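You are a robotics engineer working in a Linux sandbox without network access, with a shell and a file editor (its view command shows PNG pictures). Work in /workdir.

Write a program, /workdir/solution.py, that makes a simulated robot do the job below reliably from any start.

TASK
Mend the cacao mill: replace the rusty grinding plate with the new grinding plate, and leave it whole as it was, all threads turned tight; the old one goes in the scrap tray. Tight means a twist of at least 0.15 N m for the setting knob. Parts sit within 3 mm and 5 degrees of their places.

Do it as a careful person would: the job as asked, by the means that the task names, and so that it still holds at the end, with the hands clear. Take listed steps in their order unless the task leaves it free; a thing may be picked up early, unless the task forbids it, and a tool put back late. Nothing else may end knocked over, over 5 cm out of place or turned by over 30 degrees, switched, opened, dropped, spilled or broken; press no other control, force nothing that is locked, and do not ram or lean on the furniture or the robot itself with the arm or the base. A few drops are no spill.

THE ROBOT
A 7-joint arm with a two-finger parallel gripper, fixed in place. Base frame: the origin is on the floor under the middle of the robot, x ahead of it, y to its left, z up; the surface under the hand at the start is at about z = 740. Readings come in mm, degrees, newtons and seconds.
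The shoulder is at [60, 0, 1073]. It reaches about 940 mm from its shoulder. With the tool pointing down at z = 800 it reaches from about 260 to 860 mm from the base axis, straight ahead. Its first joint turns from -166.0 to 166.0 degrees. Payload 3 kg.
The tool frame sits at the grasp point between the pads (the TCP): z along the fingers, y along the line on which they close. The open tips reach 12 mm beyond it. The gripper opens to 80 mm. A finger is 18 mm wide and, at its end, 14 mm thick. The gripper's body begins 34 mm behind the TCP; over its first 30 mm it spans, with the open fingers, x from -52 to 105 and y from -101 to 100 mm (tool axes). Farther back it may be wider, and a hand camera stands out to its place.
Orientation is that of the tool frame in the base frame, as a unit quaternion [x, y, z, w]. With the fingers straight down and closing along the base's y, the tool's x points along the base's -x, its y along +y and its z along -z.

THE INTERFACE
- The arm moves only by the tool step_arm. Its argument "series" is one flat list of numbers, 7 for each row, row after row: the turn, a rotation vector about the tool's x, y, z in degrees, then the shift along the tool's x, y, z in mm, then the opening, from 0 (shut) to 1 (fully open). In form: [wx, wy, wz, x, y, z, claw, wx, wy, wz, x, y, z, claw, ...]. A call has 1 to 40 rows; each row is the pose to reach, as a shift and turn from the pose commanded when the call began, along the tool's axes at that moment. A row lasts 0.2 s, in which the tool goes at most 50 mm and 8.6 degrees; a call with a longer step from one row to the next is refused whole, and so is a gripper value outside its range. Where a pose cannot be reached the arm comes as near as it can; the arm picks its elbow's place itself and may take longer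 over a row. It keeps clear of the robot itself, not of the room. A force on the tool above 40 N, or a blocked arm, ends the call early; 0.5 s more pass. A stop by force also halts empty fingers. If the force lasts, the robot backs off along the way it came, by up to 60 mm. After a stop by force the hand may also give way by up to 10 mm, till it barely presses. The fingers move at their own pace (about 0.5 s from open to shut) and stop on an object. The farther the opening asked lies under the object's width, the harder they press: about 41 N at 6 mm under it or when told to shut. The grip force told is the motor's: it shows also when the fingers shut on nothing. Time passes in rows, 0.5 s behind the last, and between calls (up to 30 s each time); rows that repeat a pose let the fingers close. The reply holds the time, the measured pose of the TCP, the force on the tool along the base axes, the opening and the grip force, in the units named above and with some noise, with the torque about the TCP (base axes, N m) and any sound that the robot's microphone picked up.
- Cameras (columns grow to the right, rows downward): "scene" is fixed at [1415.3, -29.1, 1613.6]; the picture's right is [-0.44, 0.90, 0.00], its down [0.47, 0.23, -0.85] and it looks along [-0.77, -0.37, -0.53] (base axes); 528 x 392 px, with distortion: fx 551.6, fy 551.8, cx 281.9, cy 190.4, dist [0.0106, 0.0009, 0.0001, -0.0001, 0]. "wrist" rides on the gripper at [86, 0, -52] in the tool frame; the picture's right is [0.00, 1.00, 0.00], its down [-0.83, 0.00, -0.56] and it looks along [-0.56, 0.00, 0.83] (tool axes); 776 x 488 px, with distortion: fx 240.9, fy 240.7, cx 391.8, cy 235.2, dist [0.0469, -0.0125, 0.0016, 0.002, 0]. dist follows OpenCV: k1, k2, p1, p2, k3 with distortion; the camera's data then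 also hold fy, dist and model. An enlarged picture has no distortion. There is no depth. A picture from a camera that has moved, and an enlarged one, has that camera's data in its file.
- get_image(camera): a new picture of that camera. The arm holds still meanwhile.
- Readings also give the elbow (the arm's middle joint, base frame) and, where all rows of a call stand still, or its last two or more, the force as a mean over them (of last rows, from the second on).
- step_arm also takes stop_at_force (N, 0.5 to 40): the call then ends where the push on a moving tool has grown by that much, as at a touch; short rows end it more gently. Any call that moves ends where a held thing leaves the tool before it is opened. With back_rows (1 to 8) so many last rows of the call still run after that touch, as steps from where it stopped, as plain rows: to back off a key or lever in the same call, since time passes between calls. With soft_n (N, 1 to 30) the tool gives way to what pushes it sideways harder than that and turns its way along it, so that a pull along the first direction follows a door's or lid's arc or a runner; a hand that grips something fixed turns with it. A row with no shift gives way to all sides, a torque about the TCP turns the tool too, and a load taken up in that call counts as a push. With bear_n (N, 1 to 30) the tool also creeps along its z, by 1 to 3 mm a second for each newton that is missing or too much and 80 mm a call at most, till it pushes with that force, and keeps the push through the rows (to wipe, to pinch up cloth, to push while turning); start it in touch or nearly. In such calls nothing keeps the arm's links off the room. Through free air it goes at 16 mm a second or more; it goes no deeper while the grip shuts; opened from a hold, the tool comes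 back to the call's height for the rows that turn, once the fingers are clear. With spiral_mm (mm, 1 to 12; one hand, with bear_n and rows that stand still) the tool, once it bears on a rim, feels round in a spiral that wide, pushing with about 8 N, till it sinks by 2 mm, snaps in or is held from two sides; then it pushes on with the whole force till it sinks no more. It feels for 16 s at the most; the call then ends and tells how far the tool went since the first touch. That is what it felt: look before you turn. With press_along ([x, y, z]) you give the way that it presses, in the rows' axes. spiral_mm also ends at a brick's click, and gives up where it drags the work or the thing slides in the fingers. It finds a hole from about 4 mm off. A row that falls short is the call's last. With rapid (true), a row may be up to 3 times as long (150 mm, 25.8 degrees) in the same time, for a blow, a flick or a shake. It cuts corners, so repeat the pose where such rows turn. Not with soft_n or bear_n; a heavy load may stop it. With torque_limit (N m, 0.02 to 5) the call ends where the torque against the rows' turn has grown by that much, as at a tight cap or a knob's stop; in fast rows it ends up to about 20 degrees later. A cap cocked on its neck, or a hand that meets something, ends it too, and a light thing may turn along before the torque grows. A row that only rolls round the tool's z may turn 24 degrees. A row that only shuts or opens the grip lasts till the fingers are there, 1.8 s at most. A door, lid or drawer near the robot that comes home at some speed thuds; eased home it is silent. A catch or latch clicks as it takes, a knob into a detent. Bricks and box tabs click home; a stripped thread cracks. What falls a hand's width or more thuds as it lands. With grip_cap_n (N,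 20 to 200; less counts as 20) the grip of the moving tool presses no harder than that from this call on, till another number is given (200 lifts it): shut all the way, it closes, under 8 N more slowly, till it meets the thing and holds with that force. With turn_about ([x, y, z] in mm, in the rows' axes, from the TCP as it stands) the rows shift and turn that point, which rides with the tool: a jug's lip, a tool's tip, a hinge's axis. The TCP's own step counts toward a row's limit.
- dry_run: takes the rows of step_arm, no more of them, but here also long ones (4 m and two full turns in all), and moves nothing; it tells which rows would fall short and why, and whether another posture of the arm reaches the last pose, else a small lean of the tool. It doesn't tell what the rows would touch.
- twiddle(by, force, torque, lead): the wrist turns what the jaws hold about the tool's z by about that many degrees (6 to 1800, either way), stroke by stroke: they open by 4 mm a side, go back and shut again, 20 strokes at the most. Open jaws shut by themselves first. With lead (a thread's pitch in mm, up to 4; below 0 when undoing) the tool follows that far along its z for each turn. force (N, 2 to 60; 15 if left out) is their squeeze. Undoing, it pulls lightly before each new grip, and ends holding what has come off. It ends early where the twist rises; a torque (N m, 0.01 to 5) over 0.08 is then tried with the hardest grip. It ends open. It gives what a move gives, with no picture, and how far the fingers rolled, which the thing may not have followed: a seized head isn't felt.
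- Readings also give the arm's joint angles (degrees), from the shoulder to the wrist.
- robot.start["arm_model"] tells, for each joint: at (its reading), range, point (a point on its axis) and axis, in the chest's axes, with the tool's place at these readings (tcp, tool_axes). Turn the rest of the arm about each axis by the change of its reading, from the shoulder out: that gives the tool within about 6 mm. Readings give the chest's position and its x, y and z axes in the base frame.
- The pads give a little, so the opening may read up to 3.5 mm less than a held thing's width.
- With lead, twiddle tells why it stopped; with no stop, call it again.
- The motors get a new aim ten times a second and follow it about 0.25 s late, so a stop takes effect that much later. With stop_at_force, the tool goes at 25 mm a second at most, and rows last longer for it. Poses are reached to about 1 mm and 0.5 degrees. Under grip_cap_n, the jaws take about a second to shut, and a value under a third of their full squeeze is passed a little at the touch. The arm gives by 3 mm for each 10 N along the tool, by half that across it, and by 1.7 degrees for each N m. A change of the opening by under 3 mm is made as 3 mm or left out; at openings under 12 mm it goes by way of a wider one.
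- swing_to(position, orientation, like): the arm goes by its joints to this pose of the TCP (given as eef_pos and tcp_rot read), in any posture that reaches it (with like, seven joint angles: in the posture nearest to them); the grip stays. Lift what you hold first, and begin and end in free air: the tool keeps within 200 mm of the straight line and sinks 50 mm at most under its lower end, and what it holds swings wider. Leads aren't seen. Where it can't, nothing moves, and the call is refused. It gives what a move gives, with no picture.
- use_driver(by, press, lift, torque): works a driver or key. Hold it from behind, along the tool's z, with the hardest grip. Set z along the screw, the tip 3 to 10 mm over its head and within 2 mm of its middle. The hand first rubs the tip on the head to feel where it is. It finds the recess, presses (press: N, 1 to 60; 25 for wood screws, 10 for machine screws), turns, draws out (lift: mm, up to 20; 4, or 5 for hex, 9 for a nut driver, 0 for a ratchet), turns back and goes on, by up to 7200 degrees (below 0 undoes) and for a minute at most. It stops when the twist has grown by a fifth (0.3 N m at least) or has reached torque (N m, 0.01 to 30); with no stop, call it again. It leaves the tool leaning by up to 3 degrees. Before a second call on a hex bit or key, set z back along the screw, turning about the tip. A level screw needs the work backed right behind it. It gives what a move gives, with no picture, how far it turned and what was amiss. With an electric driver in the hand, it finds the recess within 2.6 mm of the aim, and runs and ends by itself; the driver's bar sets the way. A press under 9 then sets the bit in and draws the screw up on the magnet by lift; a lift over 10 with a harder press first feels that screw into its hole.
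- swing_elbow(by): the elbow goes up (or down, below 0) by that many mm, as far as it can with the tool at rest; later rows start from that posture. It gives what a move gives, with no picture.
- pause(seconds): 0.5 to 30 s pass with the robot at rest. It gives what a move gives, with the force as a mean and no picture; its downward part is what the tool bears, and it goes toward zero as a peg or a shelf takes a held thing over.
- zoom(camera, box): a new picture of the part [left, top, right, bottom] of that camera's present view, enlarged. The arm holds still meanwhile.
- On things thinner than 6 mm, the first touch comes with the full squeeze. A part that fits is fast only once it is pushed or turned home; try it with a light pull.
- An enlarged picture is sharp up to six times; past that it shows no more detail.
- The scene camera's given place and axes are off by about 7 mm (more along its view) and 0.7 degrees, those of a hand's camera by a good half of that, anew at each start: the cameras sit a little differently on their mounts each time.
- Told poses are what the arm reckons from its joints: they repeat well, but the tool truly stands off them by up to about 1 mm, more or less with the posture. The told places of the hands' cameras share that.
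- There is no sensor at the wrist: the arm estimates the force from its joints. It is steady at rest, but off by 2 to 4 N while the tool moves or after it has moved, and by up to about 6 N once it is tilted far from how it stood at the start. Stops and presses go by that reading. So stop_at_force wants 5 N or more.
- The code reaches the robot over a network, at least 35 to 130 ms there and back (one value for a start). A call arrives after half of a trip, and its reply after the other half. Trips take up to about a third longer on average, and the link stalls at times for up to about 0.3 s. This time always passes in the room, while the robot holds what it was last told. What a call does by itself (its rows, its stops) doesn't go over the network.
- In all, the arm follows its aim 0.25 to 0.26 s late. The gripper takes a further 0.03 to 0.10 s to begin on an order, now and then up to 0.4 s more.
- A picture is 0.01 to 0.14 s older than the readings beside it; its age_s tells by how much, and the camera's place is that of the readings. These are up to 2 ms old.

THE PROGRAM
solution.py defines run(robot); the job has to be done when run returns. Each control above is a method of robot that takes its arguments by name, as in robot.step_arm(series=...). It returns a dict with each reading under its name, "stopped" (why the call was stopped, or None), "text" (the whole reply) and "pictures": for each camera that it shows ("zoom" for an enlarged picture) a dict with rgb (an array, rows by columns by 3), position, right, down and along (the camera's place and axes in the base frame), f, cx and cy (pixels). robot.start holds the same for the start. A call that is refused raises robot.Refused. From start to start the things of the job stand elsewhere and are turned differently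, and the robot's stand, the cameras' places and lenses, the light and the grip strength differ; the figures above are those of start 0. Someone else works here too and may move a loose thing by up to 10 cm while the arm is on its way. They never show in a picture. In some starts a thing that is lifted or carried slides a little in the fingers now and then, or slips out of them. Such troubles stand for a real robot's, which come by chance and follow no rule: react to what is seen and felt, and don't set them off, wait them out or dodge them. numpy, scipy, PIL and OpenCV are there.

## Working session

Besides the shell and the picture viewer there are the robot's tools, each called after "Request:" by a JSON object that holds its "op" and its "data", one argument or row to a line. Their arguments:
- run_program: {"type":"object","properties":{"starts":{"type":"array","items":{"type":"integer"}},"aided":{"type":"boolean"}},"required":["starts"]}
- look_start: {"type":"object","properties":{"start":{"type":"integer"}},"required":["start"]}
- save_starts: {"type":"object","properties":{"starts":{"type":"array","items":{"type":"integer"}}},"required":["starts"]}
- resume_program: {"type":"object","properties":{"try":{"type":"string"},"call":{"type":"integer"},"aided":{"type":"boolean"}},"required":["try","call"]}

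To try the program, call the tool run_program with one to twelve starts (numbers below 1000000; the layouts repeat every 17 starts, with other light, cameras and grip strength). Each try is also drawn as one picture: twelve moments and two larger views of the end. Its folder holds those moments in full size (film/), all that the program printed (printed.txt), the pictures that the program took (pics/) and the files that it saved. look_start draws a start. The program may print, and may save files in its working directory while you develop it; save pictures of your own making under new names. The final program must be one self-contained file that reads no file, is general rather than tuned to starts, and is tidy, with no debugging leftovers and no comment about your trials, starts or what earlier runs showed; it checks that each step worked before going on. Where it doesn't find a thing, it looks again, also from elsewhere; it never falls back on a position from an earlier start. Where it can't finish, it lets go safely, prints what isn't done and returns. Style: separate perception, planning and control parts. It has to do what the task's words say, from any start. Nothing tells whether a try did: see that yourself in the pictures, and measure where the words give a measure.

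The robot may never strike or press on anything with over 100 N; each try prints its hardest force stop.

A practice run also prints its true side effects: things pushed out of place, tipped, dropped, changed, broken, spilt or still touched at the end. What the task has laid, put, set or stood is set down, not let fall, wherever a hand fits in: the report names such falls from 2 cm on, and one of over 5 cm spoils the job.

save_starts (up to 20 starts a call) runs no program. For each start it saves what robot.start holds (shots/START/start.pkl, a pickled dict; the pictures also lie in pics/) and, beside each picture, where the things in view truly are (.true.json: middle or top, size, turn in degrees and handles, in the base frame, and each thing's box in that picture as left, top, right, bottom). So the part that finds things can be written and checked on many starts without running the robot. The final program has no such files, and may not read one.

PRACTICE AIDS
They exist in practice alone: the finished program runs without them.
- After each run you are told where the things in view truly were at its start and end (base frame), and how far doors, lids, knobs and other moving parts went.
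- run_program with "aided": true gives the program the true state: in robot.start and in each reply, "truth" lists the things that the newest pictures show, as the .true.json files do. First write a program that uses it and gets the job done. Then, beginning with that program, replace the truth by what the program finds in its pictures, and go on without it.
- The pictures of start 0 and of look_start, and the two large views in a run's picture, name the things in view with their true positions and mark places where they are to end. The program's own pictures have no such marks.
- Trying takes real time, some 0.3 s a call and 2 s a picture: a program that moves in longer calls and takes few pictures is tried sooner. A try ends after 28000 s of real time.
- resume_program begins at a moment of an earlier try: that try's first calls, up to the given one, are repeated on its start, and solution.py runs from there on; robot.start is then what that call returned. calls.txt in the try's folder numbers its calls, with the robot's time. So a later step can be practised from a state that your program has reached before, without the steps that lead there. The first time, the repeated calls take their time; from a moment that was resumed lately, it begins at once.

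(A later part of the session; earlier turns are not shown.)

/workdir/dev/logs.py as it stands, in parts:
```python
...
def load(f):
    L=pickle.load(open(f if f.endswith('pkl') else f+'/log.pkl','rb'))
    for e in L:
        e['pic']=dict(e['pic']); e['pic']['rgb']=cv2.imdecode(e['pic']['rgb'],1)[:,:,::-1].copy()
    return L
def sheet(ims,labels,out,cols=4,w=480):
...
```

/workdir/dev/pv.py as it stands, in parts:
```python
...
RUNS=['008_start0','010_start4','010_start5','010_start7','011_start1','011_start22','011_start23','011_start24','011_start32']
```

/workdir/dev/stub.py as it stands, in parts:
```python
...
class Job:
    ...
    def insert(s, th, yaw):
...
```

```bash
cd /workdir; cat dev/src/40_control.py dev/stub.py
```

```text
# =============================================================================================
# Control
# =============================================================================================

class Arm:
    """Moves the tool and works the fingers, and keeps the newest readings."""

    FULL_OPENING = 80.0
    TOUCH = 5.0

    def __init__(self, robot):
        self.robot = robot
        self.claw = 1.0
        self.read(robot.start)
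        self.aim = self.pose

    def read(self, reply):
        self.pose = Pose(reply["eef_pos"], Rotation.from_quat(reply["tcp_rot"]).as_matrix())
        self.joints = np.array(reply["joint angles"], float)
        self.force = np.array(reply.get("mean force") or reply["ft_force"], float)
        self.opening = reply["opening"]
        self.stopped = reply["stopped"]

    def follow(self, poses, **options):
        """Runs through the poses, one for a row.  Tells whether the last one was reached."""
        poses = list(poses)
        while poses:
            back, series, count = self.aim.inverse(), [], 0
            for pose in poses[:40]:
                row = back @ pose
                twist = Rotation.from_matrix(row.R).as_rotvec(degrees=True)
                if np.linalg.norm(twist) > 120:
                    break
                series += [*twist, *row.p, self.claw]
                count += 1
            self.read(self.robot.step_arm(series=[float(v) for v in series], **options))
            self.aim, poses = poses[count - 1], poses[count:]
            if self.stopped or np.linalg.norm(self.aim.p - self.pose.p) > 8:
                self.aim = self.pose
                return False
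            if np.linalg.norm(self.force) < 7 and not options:
                self.aim = self.between(self.aim, self.pose, 0.3)
        return True

    @staticmethod
    def between(a, b, share):
        twist = Rotation.from_matrix(a.R.T @ b.R).as_rotvec()
        return Pose(a.p + share * (b.p - a.p), a.R @ Rotation.from_rotvec(share * twist).as_matrix())

    def line(self, goal, step=12.0, **options):
        """A straight move, `step` mm for a row."""
        count = max(1, math.ceil(np.linalg.norm(goal.p - self.aim.p) / step),
                    math.ceil(self.aim.angle_to(goal) / 5))
        poses = [self.between(self.aim, goal, (k + 1) / count) for k in range(count)]
        return self.follow(poses + [goal], **options)

    def settle(self, goal, within=0.45):
        """Trims the aim till the measured pose is at the goal."""
        self.line(goal)
        for _ in range(4):
            if np.linalg.norm(goal.p - self.pose.p) < within and goal.angle_to(self.pose) < 0.3:
                break
            self.line(goal)

    def feel(self, goal, step=2.0, force=TOUCH):
        """Moves toward the goal till something is in the way.  Tells whether it got there."""
        for _ in range(8):
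            before = self.pose.p
            if self.line(goal, step, stop_at_force=force):
                return True
            if np.linalg.norm(self.pose.p - before) < 1.0:
                break
        return False

    def spiral(self, width, force=8.0):
        """Presses straight down and feels round for a hole."""
        along = [float(v) for v in self.aim.R.T @ -UP]
        self.follow([self.aim] * 10, bear_n=force, spiral_mm=width, press_along=along)
        self.aim = self.pose

    def jaws(self, opening):
        self.claw = float(np.clip(opening / self.FULL_OPENING, 0, 1))
        self.follow([self.aim] * 4)

    def twiddle(self, **options):
        reply = self.robot.twiddle(**options)
        self.read(reply)
        self.aim = self.pose
        self.claw = 0.0 if reply["finger_force"] > 5 else self.opening / self.FULL_OPENING
        return reply


import pickle
TN = {KNOB: 'setting knob', CRANK: 'mill crank', RUNNER: 'mill runner', OLD_PLATE: 'rusty grinding plate', NEW_PLATE: 'grinding plate', TRAY: 'scrap tray', STAND: 'cacao mill stand', LEAFLET: 'leaflet'}
TC = {KNOB: (0, 0, 12), CRANK: (39.5, 0, 23), RUNNER: (0, 0, 37.5), OLD_PLATE: (0, 0, 8), NEW_PLATE: (0, 0, 8), TRAY: (0, 0, 10), STAND: (0, 0, 78)}
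LOG = []
np.set_printoptions(suppress=True)
class Job:
    def __init__(s, robot):
        s.robot = robot; s.arm = Arm(robot); s.bench = Bench(); s.kin = Kinematics(robot.start); s.plan = Planner(s.kin, s.bench)
        s.T = {}; s.note(robot.start); s.held = None; s.t = 0
        r = s.arm.read
        def read(rep):
            r(rep); s.t = rep['t']
            extra = [l for l in rep['text'].split('\n') if l.startswith(('sound', 'heard', 'micro'))]
            if (rep['stopped'] and 'as much as was asked' not in rep['stopped']) or extra: print('   !!', rep['t'], rep['text'] if 'thread' not in str(rep['stopped']) else rep['stopped'])
            if s.held and s.arm.claw == 0 and rep['opening'] < s.held.width - 8 and 'fingers rolled' not in rep: s.arm.aim = s.arm.pose; raise Slipped()
        s.arm.read = read
    def note(s, rep):
        for t in rep.get('truth', []): s.T[t['name']] = t
    def true(s, th):
        t = s.T[TN[th]]
        R = turn('z', t['yaw'])
        if th is CRANK: R = R @ turn('y', t['tilt'])
        if th is NEW_PLATE and t['tilt'] > 3: R = Rotation.from_rotvec(-t['tilt'] * heading(s.myaw), degrees=True).as_matrix() @ R
        return Pose(np.array(t['centre']) - R @ TC[th], R)
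    def shot(s, tag, P=None, size=None):
        if P is None: rep = s.robot.get_image(camera='wrist'); pic = rep['pictures']['wrist']
        else:
            d = (s.arm.pose.inverse() @ P) - CAMERA_AT; z = d @ [-0.5618, 0, 0.8273]
            u, v = 391.8 + 240.9 * d[1] / z, 235.2 + 240.9 * (d @ [-0.8273, 0, -0.5618]) / z
            h = min(240, max(41, 240.9 * size / z)); w = h * 776 / 488
            u = np.clip(u, w, 776 - w); v = np.clip(v, h, 488 - h)
            rep = s.robot.zoom(camera='wrist', box=[int(u - w), int(v - h), int(u + w), int(v + h)]); pic = rep['pictures']['zoom']
        s.note(rep)
        pic = dict(pic); pic['rgb'] = cv2.imencode('.png', pic['rgb'][:, :, ::-1])[1]
        LOG.append(dict(tag=tag, pic=pic, truth=dict(s.T), p=s.arm.pose.p, R=s.arm.pose.R, opening=s.arm.opening, q=s.arm.joints))
    def say(s, *a):
        print('%6.1f' % s.t, *a, 'tcp', s.arm.pose.p.round(1), s.arm.pose.hand_angles.round(1), 'q', s.arm.joints.round().astype(int), 'F', s.arm.force.round(1), 'o', s.arm.opening, 'gap %d' % s.plan.arm_gaps(s.arm.joints[None])[0])
    def inhand(s, tag):
        th = s.held; s.shot(tag + ' ' + th.name, s.arm.pose @ s.hold @ [0, 0, 10 if th is not RUNNER else 30], 42)
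        e = s.arm.pose @ s.hold; t = s.T[TN[th]]
        print('       held', tag, th.name, 'err', (np.array(t['centre']) - e @ TC[th]).round(1), 'yaw', round(wrap(t['yaw'] - e.yaw)), 'tilt', t['tilt'], round(e.tilt, 1))
        if np.linalg.norm(np.array(t['centre']) - e @ TC[th]) > 2.2 and not tag in ('in', 'spiral'):
            print('   SLID', th.name); s.hold = s.arm.pose.inverse() @ Pose(np.array(t['centre']) - e.R @ TC[th], e.R)
    def balls(s):
        b = hand_balls(s.arm.opening)
        if s.held:
            c = np.array(s.held.balls, float); c[:, :3] = s.hold @ c[:, :3]; b = np.vstack([b, c])
        return b
    def travel(s, goal):
        a = s.arm
        y = s.kin.bearing(a.pose.p) - a.joints[6]; y += wrap(a.aim.hand_angles[0] - y)
        path = s.plan.route(a.aim, y, goal, s.balls())
        if not a.follow(path + [goal]): a.jaws(a.claw * 80); s.say('travel fell short', goal.p.round(), goal.hand_angles.round()); raise Trouble('travel')
    def grips(s, th, at, leans=None):
        return [Pose.hand(at @ [0, 0, th.grip_height + 0.1 * abs(l) * (th is RUNNER)], at.yaw + y, l) for y in th.grip_yaws for l in (leans or th.leans)]
    def lift_of(s, th): return SPINDLE_TOP - th.seat + 12
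    def pick(s, th, g, hover, opening):
        a = s.arm; a.claw = opening / 80
        s.travel(g.raised(hover)); s.shot('hover wide'); s.shot('hover ' + th.name, s.bench.where[th] @ [0, 0, 12 if th is not RUNNER else 50], 60)
        t = s.true(th); old = s.bench.where[th]
        if apart(t.p, old.p) > 2.5: print('   MOVED', th.name, (t.p - old.p).round(), t.tilt); s.bench.where[th] = t; return False
        a.line(g.raised(25)); a.feel(g, 3); a.settle(g); s.shot('at ' + th.name, s.bench.where[th] @ [0, 0, 12 if th is not RUNNER else 50], 45)
        t = s.true(th)
        if apart(t.p, old.p) > 2.5: print('   MOVED late', th.name, (t.p - old.p).round(), t.tilt); s.bench.where[th] = t; a.line(g.raised(hover)); return False
        if th is KNOB and s.bench.on_mill(th):
            for k in range(4):
                r = a.twiddle(by=-1080, lead=-THREAD_PITCH, force=30); s.say('twiddle', r['stopped'], r.get('fingers rolled'))
                if r['stopped']: break
            a.jaws(0); s.shot('off'); at = s.true(th)
        else:
            a.jaws(0); s.shot('gripped ' + th.name, s.bench.where[th] @ [0, 0, 12 if th is not RUNNER else 50], 45); at = s.true(th)
        s.say('gripped', th.name)
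        s.hold = a.pose.inverse() @ at; s.held = th; del s.bench.where[th]
        return True
    def mill_pick(s, th):
        at = s.bench.where[th]; G = s.grips(th, at); h = s.lift_of(th)
        c = s.plan.costs([[g, g.raised(h)] for g in G], th.width + 20, ignore=(th, STAND, RUNNER, OLD_PLATE, NEW_PLATE))
        if th is CRANK: c[1] += 1
        if th is RUNNER: c += [abs(g.hand_angles[1]) / 15 for g in G]
        if th is KNOB: c += [abs(wrap(g.hand_angles[0] - s.kin.bearing(g.p) - 45)) / 90 for g in G]
        g = G[s.plan.cheapest(c, th.name)]; print('cost', c.min().round(1))
        if not s.pick(th, g, max(h, 45), min(80, th.width + 24)): return s.mill_pick(th)
        s.arm.line(s.arm.aim.raised(h if th is not KNOB else 25), 7); s.inhand('lifted')
        s.yaw0 = getattr(s, 'yaw0', {}); s.yaw0[th] = at.yaw
    def park(s, th):
        b = s.bench; M = b.where[STAND]; now = s.arm.pose @ s.hold
        obs = b.obstacles(); C = []; F = Pose.level(M.p, s.myaw)
        busy = [M.p] + [b.where[t].p for t in (TRAY, NEW_PLATE) if t in b.where]
        for x, y in itertools.product(range(-370, 371, 20), range(-175, 100, 20)):
            p = F @ [x, y, 0]
            if not 400 < np.hypot(*p[:2]) < 880: continue
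            for dy in ((0,) if th not in (CRANK, NEW_PLATE) else (0, 45, -45, 90, -90)):
                P = Pose.level(p, now.yaw + dy)
                f = np.array(th.footprint, float); pts = P @ np.c_[f[:, :2], np.full(len(f), 5)]
                loc = F.inverse() @ pts
                edge = (np.minimum(np.minimum(400 - abs(loc[:, 0]), loc[:, 1] + 205), 125 - loc[:, 1]) - f[:, 2]).min()
                gap = clearance(pts, f[:, 2], obs)
                if edge < 15 or gap < 20 or (TRAY in b.where and apart(p, b.where[TRAY].p) < 80): continue
                c = apart(p, now.p) / 150 + (max(0, 70 - gap) / 25) ** 2 + (max(0, 50 - edge) / 20) ** 2 + abs(dy) / 180
                c += sum((max(0, (200 if th is RUNNER else 150) - apart(p, q)) / 40) ** 2 for q in busy[th is not RUNNER and th is not NEW_PLATE:])
                C.append((c, P))
        C.sort(key=lambda c: c[0]); C = C[:400]
        G = [P @ s.hold.inverse() for _, P in C]
        c = s.plan.costs([[g, g.raised(50)] for g in G], th.width + 24) + [c for c, _ in C]
        k = s.plan.cheapest(c, 'park'); print('park cost', c[k].round(1), (F.inverse() @ C[k][1].p).round())
        s.put(th, C[k][1], 40)
    def put(s, th, P, hover, op=None):
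        a = s.arm; g = P @ s.hold.inverse()
        s.travel(g.raised(hover)); s.shot('over spot wide'); s.inhand('over spot'); g = P @ s.hold.inverse()
        a.line(g.raised(8)); ok = a.feel(g.raised(-5)); s.say('down', ok, round(a.pose.p[2] - g.p[2], 1))
        s.held = None; a.jaws(op or min(80, th.width + 20))
        a.line(a.aim.raised(hover + 10)); s.shot('left ' + th.name, P @ [0, 0, 12 if th is not RUNNER else 50], 60); s.bench.where[th] = s.true(th)
        print('       placed err', (s.bench.where[th].p - P.p).round(1), s.T[TN[th]]['tilt'])
    def bench_pick(s, th, yaws):
        for _ in range(6):
            at = s.bench.where[th]; O = []; h = s.lift_of(th)
            for g in s.grips(th, at):
                for y in yaws:
                    d = s.bench.seat(th, y if y is not None else at.yaw) @ at.inverse() @ g; O.append((g, d))
            c = s.plan.costs([[g, g.raised(45)] for g, d in O], min(80, th.width + 24), ignore=(th,))
            c += s.plan.costs([[d, d.raised(h)] for g, d in O], min(80, th.width + 24), ignore=(th, STAND, RUNNER, OLD_PLATE, NEW_PLATE))
            if th is CRANK: c[1] += 1
            if th is RUNNER: c += [abs(g.hand_angles[1]) / 15 for g, d in O]
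            if th is KNOB: c += [abs(wrap(d.hand_angles[0] - s.kin.bearing(d.p) - 45)) / 90 for g, d in O]
            c += [abs(s.kin.wound_yaw(g) - s.kin.wound_yaw(d)) / 180 for g, d in O]
            if th is NEW_PLATE and (at.tilt > 3 or c.min() > 12) and _ < 3:
                print('RELAY', c.min())
                G = [Pose.hand(at @ [0, 0, 15], at.yaw + y, l) for y in range(0, 360, 5) for l in (-30, -20, -10, 0, 10, 20, 30)]
                G = [g for g in G if abs(g.R[:, 1] @ at.R[:, 2]) < 0.03 and abs((at.R.T @ g.R[:, 2])[2]) > 0.8]
                c = s.plan.costs([[g, g.raised(45)] for g in G], 74, ignore=(NEW_PLATE,)) + [(1 + g.R[:, 2] @ at.R[:, 2]) * 10 for g in G]
                if s.pick(NEW_PLATE, G[s.plan.cheapest(c, 'tilted')], 45, 74):
                    s.arm.line(s.arm.aim.raised(40)); s.inhand('lifted'); s.park(NEW_PLATE)
                continue
            k = s.plan.cheapest(c, th.name); g, d = O[k]; print('cost', c[k].round(1))
            if s.pick(th, g, 45, min(80, th.width + 24)): break
        s.arm.line(s.arm.aim.raised(40), 10); s.inhand('lifted')
        return (d @ g.inverse() @ at).yaw
    def insert(s, th, yaw):
        a = s.arm; P = s.bench.seat(th, yaw); g = P @ s.hold.inverse(); h = s.lift_of(th)
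        s.travel(g.raised(h)); a.settle(g.raised(h)); s.inhand('over mill'); s.shot('over mill wide'); g = P @ s.hold.inverse(); a.line(g.raised(h))
        a.settle(g.raised(h - 9))
        ok = a.feel(g.raised(-4), 2.5); s.say('inserted', th.name, ok, round(a.pose.p[2] - g.p[2], 1)); s.inhand('in')
        for k in range(3):
            if a.pose.p[2] - g.p[2] < (2 if th is not KNOB else 10): break
            a.spiral(3); s.say('spiral', round(a.pose.p[2] - g.p[2], 1)); s.inhand('spiral')
        s.held = None
        if th is KNOB:
            for k in range(4):
                r = a.twiddle(by=1080, lead=THREAD_PITCH, force=30, torque=0.3); s.say('twiddle', r['stopped'], r.get('fingers rolled'), r['wrist_torque']); s.shot('screwed'); print([(s.T[n]['centre'], s.T[n]['yaw'], s.T[n]['tilt']) for n in ('setting knob', 'mill crank')])
                if r['stopped']: break
        a.jaws(min(80, th.width + 20)); s.held = None
        a.line(a.aim.raised(max(h, 45))); s.shot('seated ' + th.name, P @ [0, 0, 12 if th is not RUNNER else 50], 60); s.bench.where[th] = s.true(th)
        print('       seated err', (s.bench.where[th].p - P.p).round(1), round(wrap(s.bench.where[th].yaw - yaw)), s.T[TN[th]]['tilt'])
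    def run(s):
        b = s.bench; a = s.arm
        m = s.T['mill runner']; s.myaw = m['yaw']; M = b.where[STAND] = Pose.level(m['centre'][:2] + [752], m['yaw'])
        for th in (KNOB, CRANK, RUNNER, OLD_PLATE, NEW_PLATE): b.where[th] = s.true(th)
        b.where[TRAY] = Pose.level(s.T['scrap']['top'][:2] + [752], s.T['scrap']['yaw'])
        def leaf():
            if 'leaflet' in s.T:
                t = s.T['leaflet']; b.where[LEAFLET] = Pose.level(t['centre'][:2] + [740], t['yaw'] + 180) @ Pose((0, 96, 0))
        leaf()
        P, c = s.plan.viewpoints(M @ [100, 0, 0], 430, leans=(-20, -10, 0))
        c += [abs(wrap(p.hand_angles[0] - s.myaw - 90)) / 30 for p in P]
        s.travel(P[s.plan.cheapest(c, 'survey')]); s.shot('survey'); s.say('survey'); leaf()
        P, c = s.plan.viewpoints(M.p, 270); used = []
        for k in range(4):
            cc = c + [sum(3 * math.exp(-(p.angle_to(u) / 70) ** 2) for u in used) for p in P]
            used.append(P[s.plan.cheapest(cc, 'view')])
        for p in sorted(used, key=s.kin.wound_yaw):
            s.travel(p); s.shot('calib'); s.shot('calibzoom', M @ [0, 0, 30], 125); s.say('calib'); leaf()
        s.shot('fingers', a.pose.p, 40)
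        def tray():
            s.shot('tray wide'); t = s.T['scrap']; b.where[TRAY] = T = Pose.level(t['top'][:2] + [752], t['yaw'])
            O = [Pose.level(T @ [x, y, 4], w) for w in range(0, 360, 10) for x in (-16, 0, 16) for y in (-16, 0, 16)]; G = [P @ s.hold.inverse() for P in O]
            c = s.plan.costs([[g, g.raised(50)] for g in G], 66) + [abs(s.kin.wound_yaw(g) - s.kin.wound_yaw(a.pose)) / 180 + apart(P.p, T.p) / 20 for g, P in zip(G, O)]
            k = s.plan.cheapest(c, 'tray'); print('tray cost', c[k].round(1), (T.inverse() @ O[k].p).round(), round(wrap(G[k].hand_angles[0] - T.yaw, 90)))
            s.travel(G[k].raised(50)); s.shot('over tray wide'); t = s.T['scrap']
            if apart(t['top'], T.p) > 3: print('   MOVED tray', np.array(t['top']) - T.p); return tray()
            s.put(OLD_PLATE, O[k], 50, 66)
        def step(th, then):
            for k in range(4):
                try:
                    if then == 'fit': s.insert(th, s.bench_pick(th, [None] if th is KNOB else [s.myaw + k for k in ((0, 90, 180, 270) if th is NEW_PLATE else (0,))]))
                    else: s.mill_pick(th); then()
                    return
                except Slipped:
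                    s.say('SLIPPED', th.name); s.held = None; s.robot.pause(seconds=1); s.shot('slipped'); s.note(s.robot.get_image(camera='scene'))
                    print('   now', s.T[TN[th]]); b.where[th] = s.true(th); a.jaws(80); a.line(a.aim.raised(30))
                    P, c = s.plan.viewpoints(b.where[th].p, 200); c += [p.angle_to(a.pose) / 60 for p in P]
                    s.travel(P[s.plan.cheapest(c, 'view')]); s.shot('fallen wide'); s.shot('fallen', np.array(s.T[TN[th]]['centre']), 60); print('   now', s.T[TN[th]]); b.where[th] = s.true(th)
                    if s.T[TN[th]]['tilt'] > 25: raise Trouble('tipped')
        for th in (KNOB, CRANK, RUNNER): step(th, lambda: s.park(th))
        step(OLD_PLATE, tray)
        b.where[NEW_PLATE] = s.true(NEW_PLATE)
        for th in (NEW_PLATE, RUNNER, CRANK, KNOB): step(th, 'fit')

def run(robot):
    try: Job(robot).run()
    except Exception:
        import traceback, sys; traceback.print_exc(file=sys.stdout)
    print('END')
    pickle.dump(LOG, open('log.pkl', 'wb'))
```

```bash
cd /workdir; cat dev/shp.py dev/pv.py dev/logs.py /tmp/c2.py; cat dev/mock.py dev/mockall.sh
```

```text
from pv import *
import pickle
P0=dict(h=74.6,t=9.5,rho=2.5,ro=63.5,ri=60,zr=24,sr=4,st=155.3,sr2=3.2,
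 kr=14,kz0=9,kz1=23,wr=12.5,wz=2,
 ch=15,cz=16,crho=1,hole=9.3,ay=8,az0=0,az1=6,hx=80,hr=11,hz=43,
 dr=28,dz=16,hro=29.3,hri=27,hpz=56,shr=12,shz=63,sq=8,sqz=75,bore=5,
 pr=28,pz=15,pb=0,ph=10,phz=15,opz=15.5,ophz=15)
def shapes(p):
    g=type('g',(),p); e=.1
    S=Thing('stand',[Box((-g.h+g.rho,-g.h+g.rho,g.rho),(g.h-g.rho,g.h-g.rho,g.t-g.rho),rounding=g.rho),Drum(g.ro,0,g.zr,bore=g.ri),Drum(24,0,46),Drum(g.sr-.2,0,g.st)],
      edges=[square(g.h-g.rho,g.rho,g.rho,4),square(g.h-g.rho,g.t-g.rho,g.rho,4),ring(g.ro,g.zr,step=4),ring(g.ri,g.zr,step=4),sides(g.sr,66,140,step=3),ring(g.sr2,156,step=1)])
    K=Thing('knob',[Drum(g.kr-.2,g.kz0,g.kz1),Drum(g.wr,0,g.wz),Drum(8,0,10)],edges=[ring(g.kr,g.kz0,step=1.2),ring(g.kr,g.kz1,step=1.2),sides(g.kr,g.kz0,g.kz1,step=1),ring(g.wr,0,step=1.2),ring(g.wr,g.wz,step=1.2)])
    c=g.ch-g.crho
    C=Thing('crank',[Box((-c,-c,g.crho),(c,c,g.cz-g.crho),rounding=g.crho),Box((15,-g.ay,g.az0),(87,g.ay,g.az1)),Drum(g.hr-.1,8,g.hz+2,pose=Pose((g.hx,0,0)))],
      edges=[square(c,g.crho,g.crho),square(c,g.cz-g.crho,g.crho),square(g.hole,g.cz)]+[line((x,y,1),(x,y,15),g.crho) for x in(-c,c) for y in(-c,c)]+[line((16,y,z),(84,y,z),step=2.5) for y in(-g.ay,g.ay) for z in(g.az0,g.az1)]+[sides(g.hr,16,38,g.hx)])
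    R=Thing('runner',[Drum(g.dr,0,g.dz),Drum(21,16,42),Drum(26,36,48,bore=20),Drum(g.hro-.3,47,g.hpz,bore=g.hri),Drum(g.shr,0,g.shz),Box((-g.sq+1,-g.sq+1,60),(g.sq-1,g.sq-1,g.sqz-1),rounding=1)],
      edges=[ring(g.dr,0),ring(g.dr,g.dz),sides(g.dr,0,g.dz),ring(g.hro,g.hpz),ring(g.hri,g.hpz),ring(g.shr,g.shz),square(g.sq-1,g.sqz-1,1,1),ring(g.bore,g.sqz,step=1.2)]+[line((x,y,64),(x,y,74),1,1) for x in(-g.sq+1,g.sq-1) for y in(-g.sq+1,g.sq-1)])
    def plate(n,z,hz): return Thing(n,[Drum(g.pr,g.pb,min(z,hz))],edges=[ring(g.pr,g.pb),ring(g.pr,z),sides(g.pr,1,14),square(g.ph,hz,step=1)])
    return {'cacao mill stand':S,'setting knob':K,'mill crank':C,'mill runner':R,'grinding plate':plate('new',g.pz,g.phz),'rusty grinding plate':plate('old',g.opz,g.ophz)}
TC={'setting knob':(0,0,12),'mill crank':(39.5,0,23),'mill runner':(0,0,37.5),'rusty grinding plate':(0,0,8),'grinding plate':(0,0,8),'cacao mill stand':(0,0,78),'scrap tray':(0,0,10)}
def true(e,n,myaw):
    t=e['truth'][n]; R=turn('z',t['yaw'])
    if n=='mill crank': R=R@turn('y',t['tilt'])
    if n=='grinding plate' and t['tilt']>3: R=Rotation.from_rotvec(-t['tilt']*heading(myaw),degrees=True).as_matrix()@R
    return Pose(np.array(t['centre'])-R@TC[n],R)
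def fingers(e):
    T=Pose(e['p'],e['R']); o=e['opening']/2; out=[]
    for s in (1,-1):
        F=T@Pose(R=np.diag([1,s,1]))
        out+=[Box((-10,o-1,-12),(11,o+16,13),F),Box((-12,o+5,-22),(12,o+28,0),F),Box((-12,o+14,-40),(14,o+45,-15),F)]
    return out+[Box((-30,-101,-100),(22,101,-33),T)]
def view(e,cal): return View(e['pic'],Pose().nudged(cal[:6]),fingers(e))
"""dev access to the perception sources"""
import sys,glob; sys.path.insert(0,'/workdir/dev')
for f in sorted(glob.glob('/workdir/dev/src/[0-3]*.py')): exec(compile(open(f).read(),f,'exec'))
from logs import load,sheet
np.set_printoptions(suppress=True,linewidth=170,precision=2)
def draw(view,thing,local,others=(),im=None,col=(0,255,255)):
    t=Trace(view,thing,local,others,2.5); im=view.rgb.copy() if im is None else im
    if len(t.base):
        a=(t.strengths*np.exp(-.5*t.peaks**2/(.45**2+.5/t.scale[:,None]**2))).max(1)
        for u,w in zip(t.base,a): cv2.circle(im,tuple((u*8).round().astype(int)),8,col if w>.3 else (255,0,255),-1,cv2.LINE_AA,3)
    return im
RUNS=['008_start0','010_start4','010_start5','010_start7','011_start1','011_start22','011_start23','011_start24','011_start32']
import pickle,cv2,numpy as np
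def load(f):
    L=pickle.load(open(f if f.endswith('pkl') else f+'/log.pkl','rb'))
    for e in L:
        e['pic']=dict(e['pic']); e['pic']['rgb']=cv2.imdecode(e['pic']['rgb'],1)[:,:,::-1].copy()
    return L
def sheet(ims,labels,out,cols=4,w=480):
    t=[]
    for im,l in zip(ims,labels):
        im=cv2.resize(np.ascontiguousarray(im[:,:,::-1]),(w,int(w*im.shape[0]/im.shape[1])),interpolation=cv2.INTER_AREA)
        cv2.putText(im,l,(3,14),0,0.5,(255,0,255),1); t.append(im)
    h=max(i.shape[0] for i in t); M=np.zeros((h*((len(t)+cols-1)//cols),w*cols,3),np.uint8)
    for k,i in enumerate(t): M[(k//cols)*h:(k//cols)*h+i.shape[0],(k%cols)*w:(k%cols+1)*w]=i
    cv2.imwrite(out,M)
import sys; sys.path.insert(0,'/workdir/dev'); sys.path.insert(0,'/tmp')
from pv import *
from c1 import stand
import pickle
def calib(V,P,S,zs=1.0):
    A=[];b=[]
    for v in V:
        c=v.camera.inverse()
        f=Fit([(v,S,(),lambda x:c@P.nudged([*x[:3],0,0,x[3]]))],[11,11,11,3],reach=15)
        A.append(np.c_[-v.camera.R,P.R[:,:2]]); b.append(P.R@f.unknowns[:3])
    x=np.linalg.lstsq(np.vstack(A),np.concatenate(b),rcond=None)[0]
    return joint(V,P,S,[*x[:3],0,0,0,*x[3:],0,0],zs)
def joint(V,P,S,first,zs=1.0):
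    def pl(v): return lambda x: v.camera.nudged(x[:6]).inverse()@P.nudged([*x[6:9],0,0,x[9]])
    return Fit([(v,S,(),pl(v)) for v in V],[5,5,5,.6,.6,.6,10,10,zs,3],first=first)
if __name__=='__main__':
  D=[]
  for r in RUNS:
    L=load('/workdir/runs/'+r); S=stand()
    V=[View(e['pic']) for e in L if e['tag']=='calibzoom']; m=L[1]['truth']['mill runner']; P=Pose.level(m['centre'][:2]+[752],m['yaw'])
    if not V: continue
    f=calib(V,P,S); print(r,f.unknowns,round(f.support,2)); g=joint(V,P,S,f.unknowns,20); print('      free z',g.unknowns); D.append((V,P,f.unknowns))
  base=dict(h=75,t=10,rho=3,ro=64,ri=60,zr=24)
  for k,vals in dict(h=(74.5,75,75.5),t=(8,9,10,11,12),rho=(1,2,3,4),ro=(63.5,64,64.5,65),ri=(59.5,60,60.5),zr=(22,23,24,25)).items():
    sc=[np.mean([joint(V,P,stand(**{**base,k:v}),x).support for V,P,x in D[::2]]) for v in vals]; print(k,vals,np.round(sc,3).tolist()); base[k]=vals[int(np.argmax(sc))]
"""Kinematic stand-in for the robot, with truth, for planning tests."""
import sys,json,glob,pickle,time,numpy as np
from scipy.spatial.transform import Rotation
sys.path.insert(0,'/workdir')
import solution as S
class Mock:
    class Refused(Exception): pass
    def __init__(s,i):
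        s.start=pickle.load(open(f'/workdir/shots/{i}/start.pkl','rb')); T={}
        for f in glob.glob(f'/workdir/shots/{i}/pics/*.true.json'):
            for t in json.load(open(f))['things']: T[t['name']]=t
        m=T['mill runner']
        if 'leaflet' not in T: T['leaflet']=dict(name='leaflet',centre=list(S.Pose.level(m['centre'],m['yaw'])@[40,325,22]),yaw=m['yaw'],tilt=0)
        s.T=T; s.start['truth']=list(T.values()); s.kin=S.Kinematics(s.start); s.pose=s.kin.tool; s.t=0; s.o=80; s.held=None
    def rep(s,stopped=None):
        q,ok=s.kin.solve([s.pose])
        if s.held:
            t=s.T[s.held]; P=s.pose@s.hold; t['centre']=list(P.p); t['yaw']=P.yaw; t['tilt']=0 if P.tilt<8 else P.tilt
        return {'t':s.t,'eef_pos':s.pose.p,'tcp_rot':Rotation.from_matrix(s.pose.R).as_quat(),'joint angles':q[0],'ft_force':[0,0,0],'opening':round(s.o),'stopped':stopped,'text':'','truth':[dict(t) for t in s.T.values()],'finger_force':0,'wrist_torque':0}
    def step_arm(s,series,**k):
        r=np.array(series).reshape(-1,7); assert len(r)<=40 and (r[:,6]<=1).all()
        Ps=[S.Pose()]+[S.Pose(x[3:6],Rotation.from_rotvec(x[:3],degrees=True).as_matrix()) for x in r]
        for a,b in zip(Ps,Ps[1:]): assert np.linalg.norm(a.p-b.p)<50 and a.angle_to(b)<8.6
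        s.pose=s.pose@Ps[-1]; s.t+=.2*len(r)+.5; s.o=r[-1,6]*80
        if 'stop_at_force' in k and s.held: s.pose=s.pose.raised(4.5)
        if s.o==0 and not s.held:
            n=[n for n in ('setting knob','mill crank','mill runner','rusty grinding plate','grinding plate') if np.linalg.norm(s.top(n)-s.pose.p)<9][0]
            th=[k for k,v in S.TN.items() if v==n][0]; t=s.T[n]; s.held=n; s.w=th.width; R=S.turn('z',t['yaw'])
            if t['tilt']>8: R=Rotation.from_rotvec(-t['tilt']*S.heading(s.T['mill runner']['yaw'] if not hasattr(s,'my') else s.my),degrees=True).as_matrix()@R
            s.hold=s.pose.inverse()@S.Pose(t['centre'],R)
        if not hasattr(s,'my'): s.my=s.T['mill runner']['yaw']
        if s.o>0: s.held=None
        if s.held: s.o=s.w
        return s.rep()
    def top(s,n):
        th=[k for k,v in S.TN.items() if v==n][0]; t=s.T[n]
        return np.array(t['centre'])+S.turn('z',t['yaw'])@(np.array([0,0,th.grip_height])-S.TC[th])
    def twiddle(s,**k): return s.rep('done')
    def get_image(s,**k): return dict(s.rep(),pictures={'wrist':{'rgb':np.zeros((4,4,3),np.uint8)},'zoom':{'rgb':np.zeros((4,4,3),np.uint8)}})
    zoom=get_image
if __name__=='__main__':
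    import os; os.chdir('/tmp')
    for i in map(int,sys.argv[1:]):
        print('=== start',i); t=time.time(); S.run(Mock(i)); print('took',round(time.time()-t))
cd /workdir; (python dev/mock.py 0 1 2 3 4 5 6 7 8 > /tmp/m1.txt &  python dev/mock.py 9 10 11 12 13 14 15 16 > /tmp/m2.txt; wait); cat /tmp/m1.txt /tmp/m2.txt | grep -E "===|^cost|^park cost|^tray cost|\.Trouble|took|RELAY|Error" | tr '\n' ' ' | sed 's/===/\n===/g; s/park cost/P/g; s/cost/c/g; s/  */ /g; s/ 0\.\]/]/g'
```

View /workdir/start0/pics/000_scene.png

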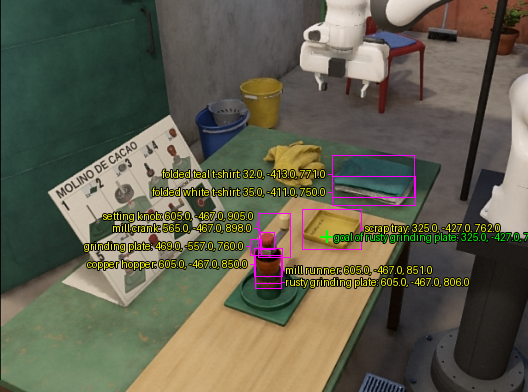

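```bash
cd /workdir; cat > /tmp/s1.py <<'E'
import sys; sys.path.insert(0,'/workdir/dev')
from pv import *
import pickle
S=[pickle.load(open(f'/workdir/shots/{i}/start.pkl','rb')) for i in range(17)]
sheet([s['pictures']['scene']['rgb'] for s in S[:12]],[str(i) for i in range(12)],'/tmp/a.png',cols=3,w=528)
sheet([s['pictures']['wrist']['rgb'] for s in S],[str(i) for i in range(17)],'/tmp/b.png',cols=4,w=420)
print(S[0]['pictures']['scene'].keys())
for r in RUNS:
    L=load('/workdir/runs/'+r); print(r,len(L))
print([e['tag'] for e in L])
print(pickle.load(open('/workdir/dev/cal2.pkl','rb')))
E
python /tmp/s1.py; cat shots/0/pics/000_scene.true.json | python -c "
import json,sys
for t in json.load(sys.stdin)['things']: print(t)"
```

```text
dict_keys(['position', 'right', 'down', 'along', 'f', 'cx', 'cy', 'fy', 'dist', 'model', 'age_s', 'rgb'])
008_start0 50
010_start4 69
010_start5 28
010_start7 34
011_start1 61
011_start22 118
011_start23 40
011_start24 46
011_start32 83
['survey', 'calib', 'calibzoom', 'calib', 'calibzoom', 'calib', 'calibzoom', 'calib', 'calibzoom', 'fingers', 'hover wide', 'hover setting knob', 'at setting knob', 'off', 'lifted setting knob', 'over spot wide', 'over spot setting knob', 'left setting knob', 'hover wide', 'hover crank', 'at crank', 'gripped crank', 'lifted crank', 'over spot wide', 'over spot crank', 'left crank', 'hover wide', 'hover runner', 'at runner', 'gripped runner', 'lifted runner', 'over spot wide', 'over spot runner', 'left runner', 'hover wide', 'hover rusty plate', 'at rusty plate', 'gripped rusty plate', 'lifted rusty plate', 'tray wide', 'over tray wide', 'over spot wide', 'over spot rusty plate', 'left rusty plate', 'hover wide', 'hover new plate', 'at new plate', 'gripped new plate', 'lifted new plate', 'over mill new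 plate', 'over mill wide', 'in new plate', 'seated new plate', 'hover wide', 'hover runner', 'at runner', 'gripped runner', 'lifted runner', 'over mill runner', 'over mill wide', 'in runner', 'seated runner', 'hover wide', 'hover crank', 'at crank', 'gripped crank', 'lifted crank', 'over mill crank', 'over mill wide', 'in crank', 'seated crank', 'hover wide', 'hover setting knob', 'at setting knob', 'gripped setting knob', 'lifted setting knob', 'over mill setting knob', 'over mill wide', 'in setting knob', 'screwed', 'screwed', 'screwed', 'seated setting knob']
({'008_start0': array([-3.79, -0.55,  1.27,  0.26, -0.26, -0.03]), '010_start4': array([-0.65, -2.75,  1.17, -0.09, -0.22,  0.37]), '010_start5': array([-0.7 ,  2.4 , -3.25, -0.08,  0.16,  0.24]), '010_start7': array([-0.55,  4.41,  3.78,  0.42,  0.13,  0.17]), '011_start1': array([ 1.54, -0.4 ,  4.2 , -0.17, -0.2 ,  0.23]), '011_start22': array([-2.32, -3.17, -3.52, -0.18,  0.16,  0.15]), '011_start23': array([-3.77,  1.91, -7.14, -0.35,  0.42, -0.8 ]), '011_start24': array([-0.92,  1.05,  1.84, -0.36,  0.15,  0.06]), '011_start32': array([-0.01, -0.64, -7.53, -0.26, -0.32,  0.03])}, {'h': np.float64(74.59508401001916), 't': np.float64(11.313495217085894), 'rho': np.float64(4.2317932011000075), 'ro': np.float64(63.506047942653765), 'ri': np.float64(60.311546444811945), 'zr': np.float64(24.929356807425865), 'sr': np.float64(3.992438892787998), 'st': np.float64(155.3), 'sr2': np.float64(2.99475631935832), 'kr': np.float64(14.454333970009328), 'kz0': np.float64(11.043573826055747), 'kz1': np.float64(22.035621113813242), 'wr': np.float64(13.247650793337797), 'wz': np.float64(3.272548045882941), 'ch': np.float64(14.94973161239272), 'cz': np.float64(15.22112830829443), 'crho': np.float64(0.39227324450671525), 'hole':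 np.float64(8.662111138760999), 'ay': np.float64(7.922103065124763), 'az0': np.float64(0.013436166148165727), 'az1': np.float64(5.101402348728817), 'hx': np.float64(82.08210916922755), 'hr': np.float64(11.492694582034165), 'hz': np.float64(43.0), 'dr': np.float64(27.888904580467045), 'dz': np.float64(15.225535086286106), 'hro': np.float64(29.480543314310676), 'hri': np.float64(26.741937646142937), 'hpz': np.float64(55.843409635682036), 'shr': np.float64(12.049097819972097), 'shz': np.float64(61.330443994443), 'sq': np.float64(7.995576174443413), 'sqz': np.float64(74.78597681148158), 'bore': np.float64(4.978918245787293), 'pr': np.float64(27.906876799059205), 'pz': np.float64(14.875696700990636), 'pb': np.float64(0.006027857015337823), 'ph': np.float64(9.454157769037677), 'phz': np.float64(14.846775351659973), 'opz': np.float64(15.46802510550085), 'ophz': np.float64(15.273447001317377)})
{'name': 'grinding plate', 'centre': [469.0, -557.0, 760.0], 'size': [56.0, 56.0, 16.0], 'yaw': -30.0, 'tilt': 0, 'foot_top_z': [752.0, 768.0], 'box': [250, 239, 261, 255]}
{'name': 'mill runner', 'centre': [605.0, -467.0, 851.0], 'size': [56.0, 56.0, 75.0], 'yaw': -180.0, 'tilt': 0, 'foot_top_z': [814.0, 889.0], 'box': [255, 255, 281, 283]}
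{'name': 'copper hopper', 'centre': [605.0, -467.0, 850.0], 'size': [59.0, 56.0, 40.0], 'yaw': -180.0, 'tilt': 0, 'foot_top_z': [830.0, 870.0], 'box': [254, 248, 282, 276]}
{'name': 'mill crank', 'centre': [565.0, -467.0, 898.0], 'size': [108.0, 30.0, 46.0], 'yaw': -180.0, 'tilt': 2, 'foot_top_z': [874.0, 923.0], 'box': [258, 213, 290, 257]}
{'name': 'setting knob', 'centre': [605.0, -467.0, 905.0], 'size': [29.0, 29.0, 24.0], 'yaw': -180.0, 'tilt': 0, 'foot_top_z': [893.0, 917.0], 'box': [260, 232, 274, 249]}
{'name': 'rusty grinding plate', 'centre': [605.0, -467.0, 806.0], 'size': [56.0, 56.0, 16.0], 'yaw': -180.0, 'tilt': 0, 'foot_top_z': [798.0, 814.0], 'box': [255, 276, 281, 288]}
{'name': 'scrap', 'top': [325.0, -427.0, 756.0], 'size': [114.0, 114.0], 'yaw': -180.0}
{'name': 'scrap tray', 'centre': [325.0, -427.0, 762.0], 'size': [120.0, 120.0, 20.0], 'yaw': -180.0, 'tilt': 0, 'foot_top_z': [752.0, 772.0], 'box': [302, 209, 361, 249]}
{'name': 'folded teal t-shirt', 'centre': [32.0, -413.0, 771.0], 'size': [189.0, 229.0, 21.0], 'yaw': -179.0, 'tilt': 0, 'foot_top_z': [761.0, 782.0], 'box': [332, 155, 414, 197]}
{'name': 'folded white t-shirt', 'centre': [35.0, -411.0, 750.0], 'size': [189.0, 229.0, 21.0], 'yaw': 179.0, 'tilt': 0, 'foot_top_z': [738.0, 762.0], 'box': [332, 176, 415, 205]}
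```

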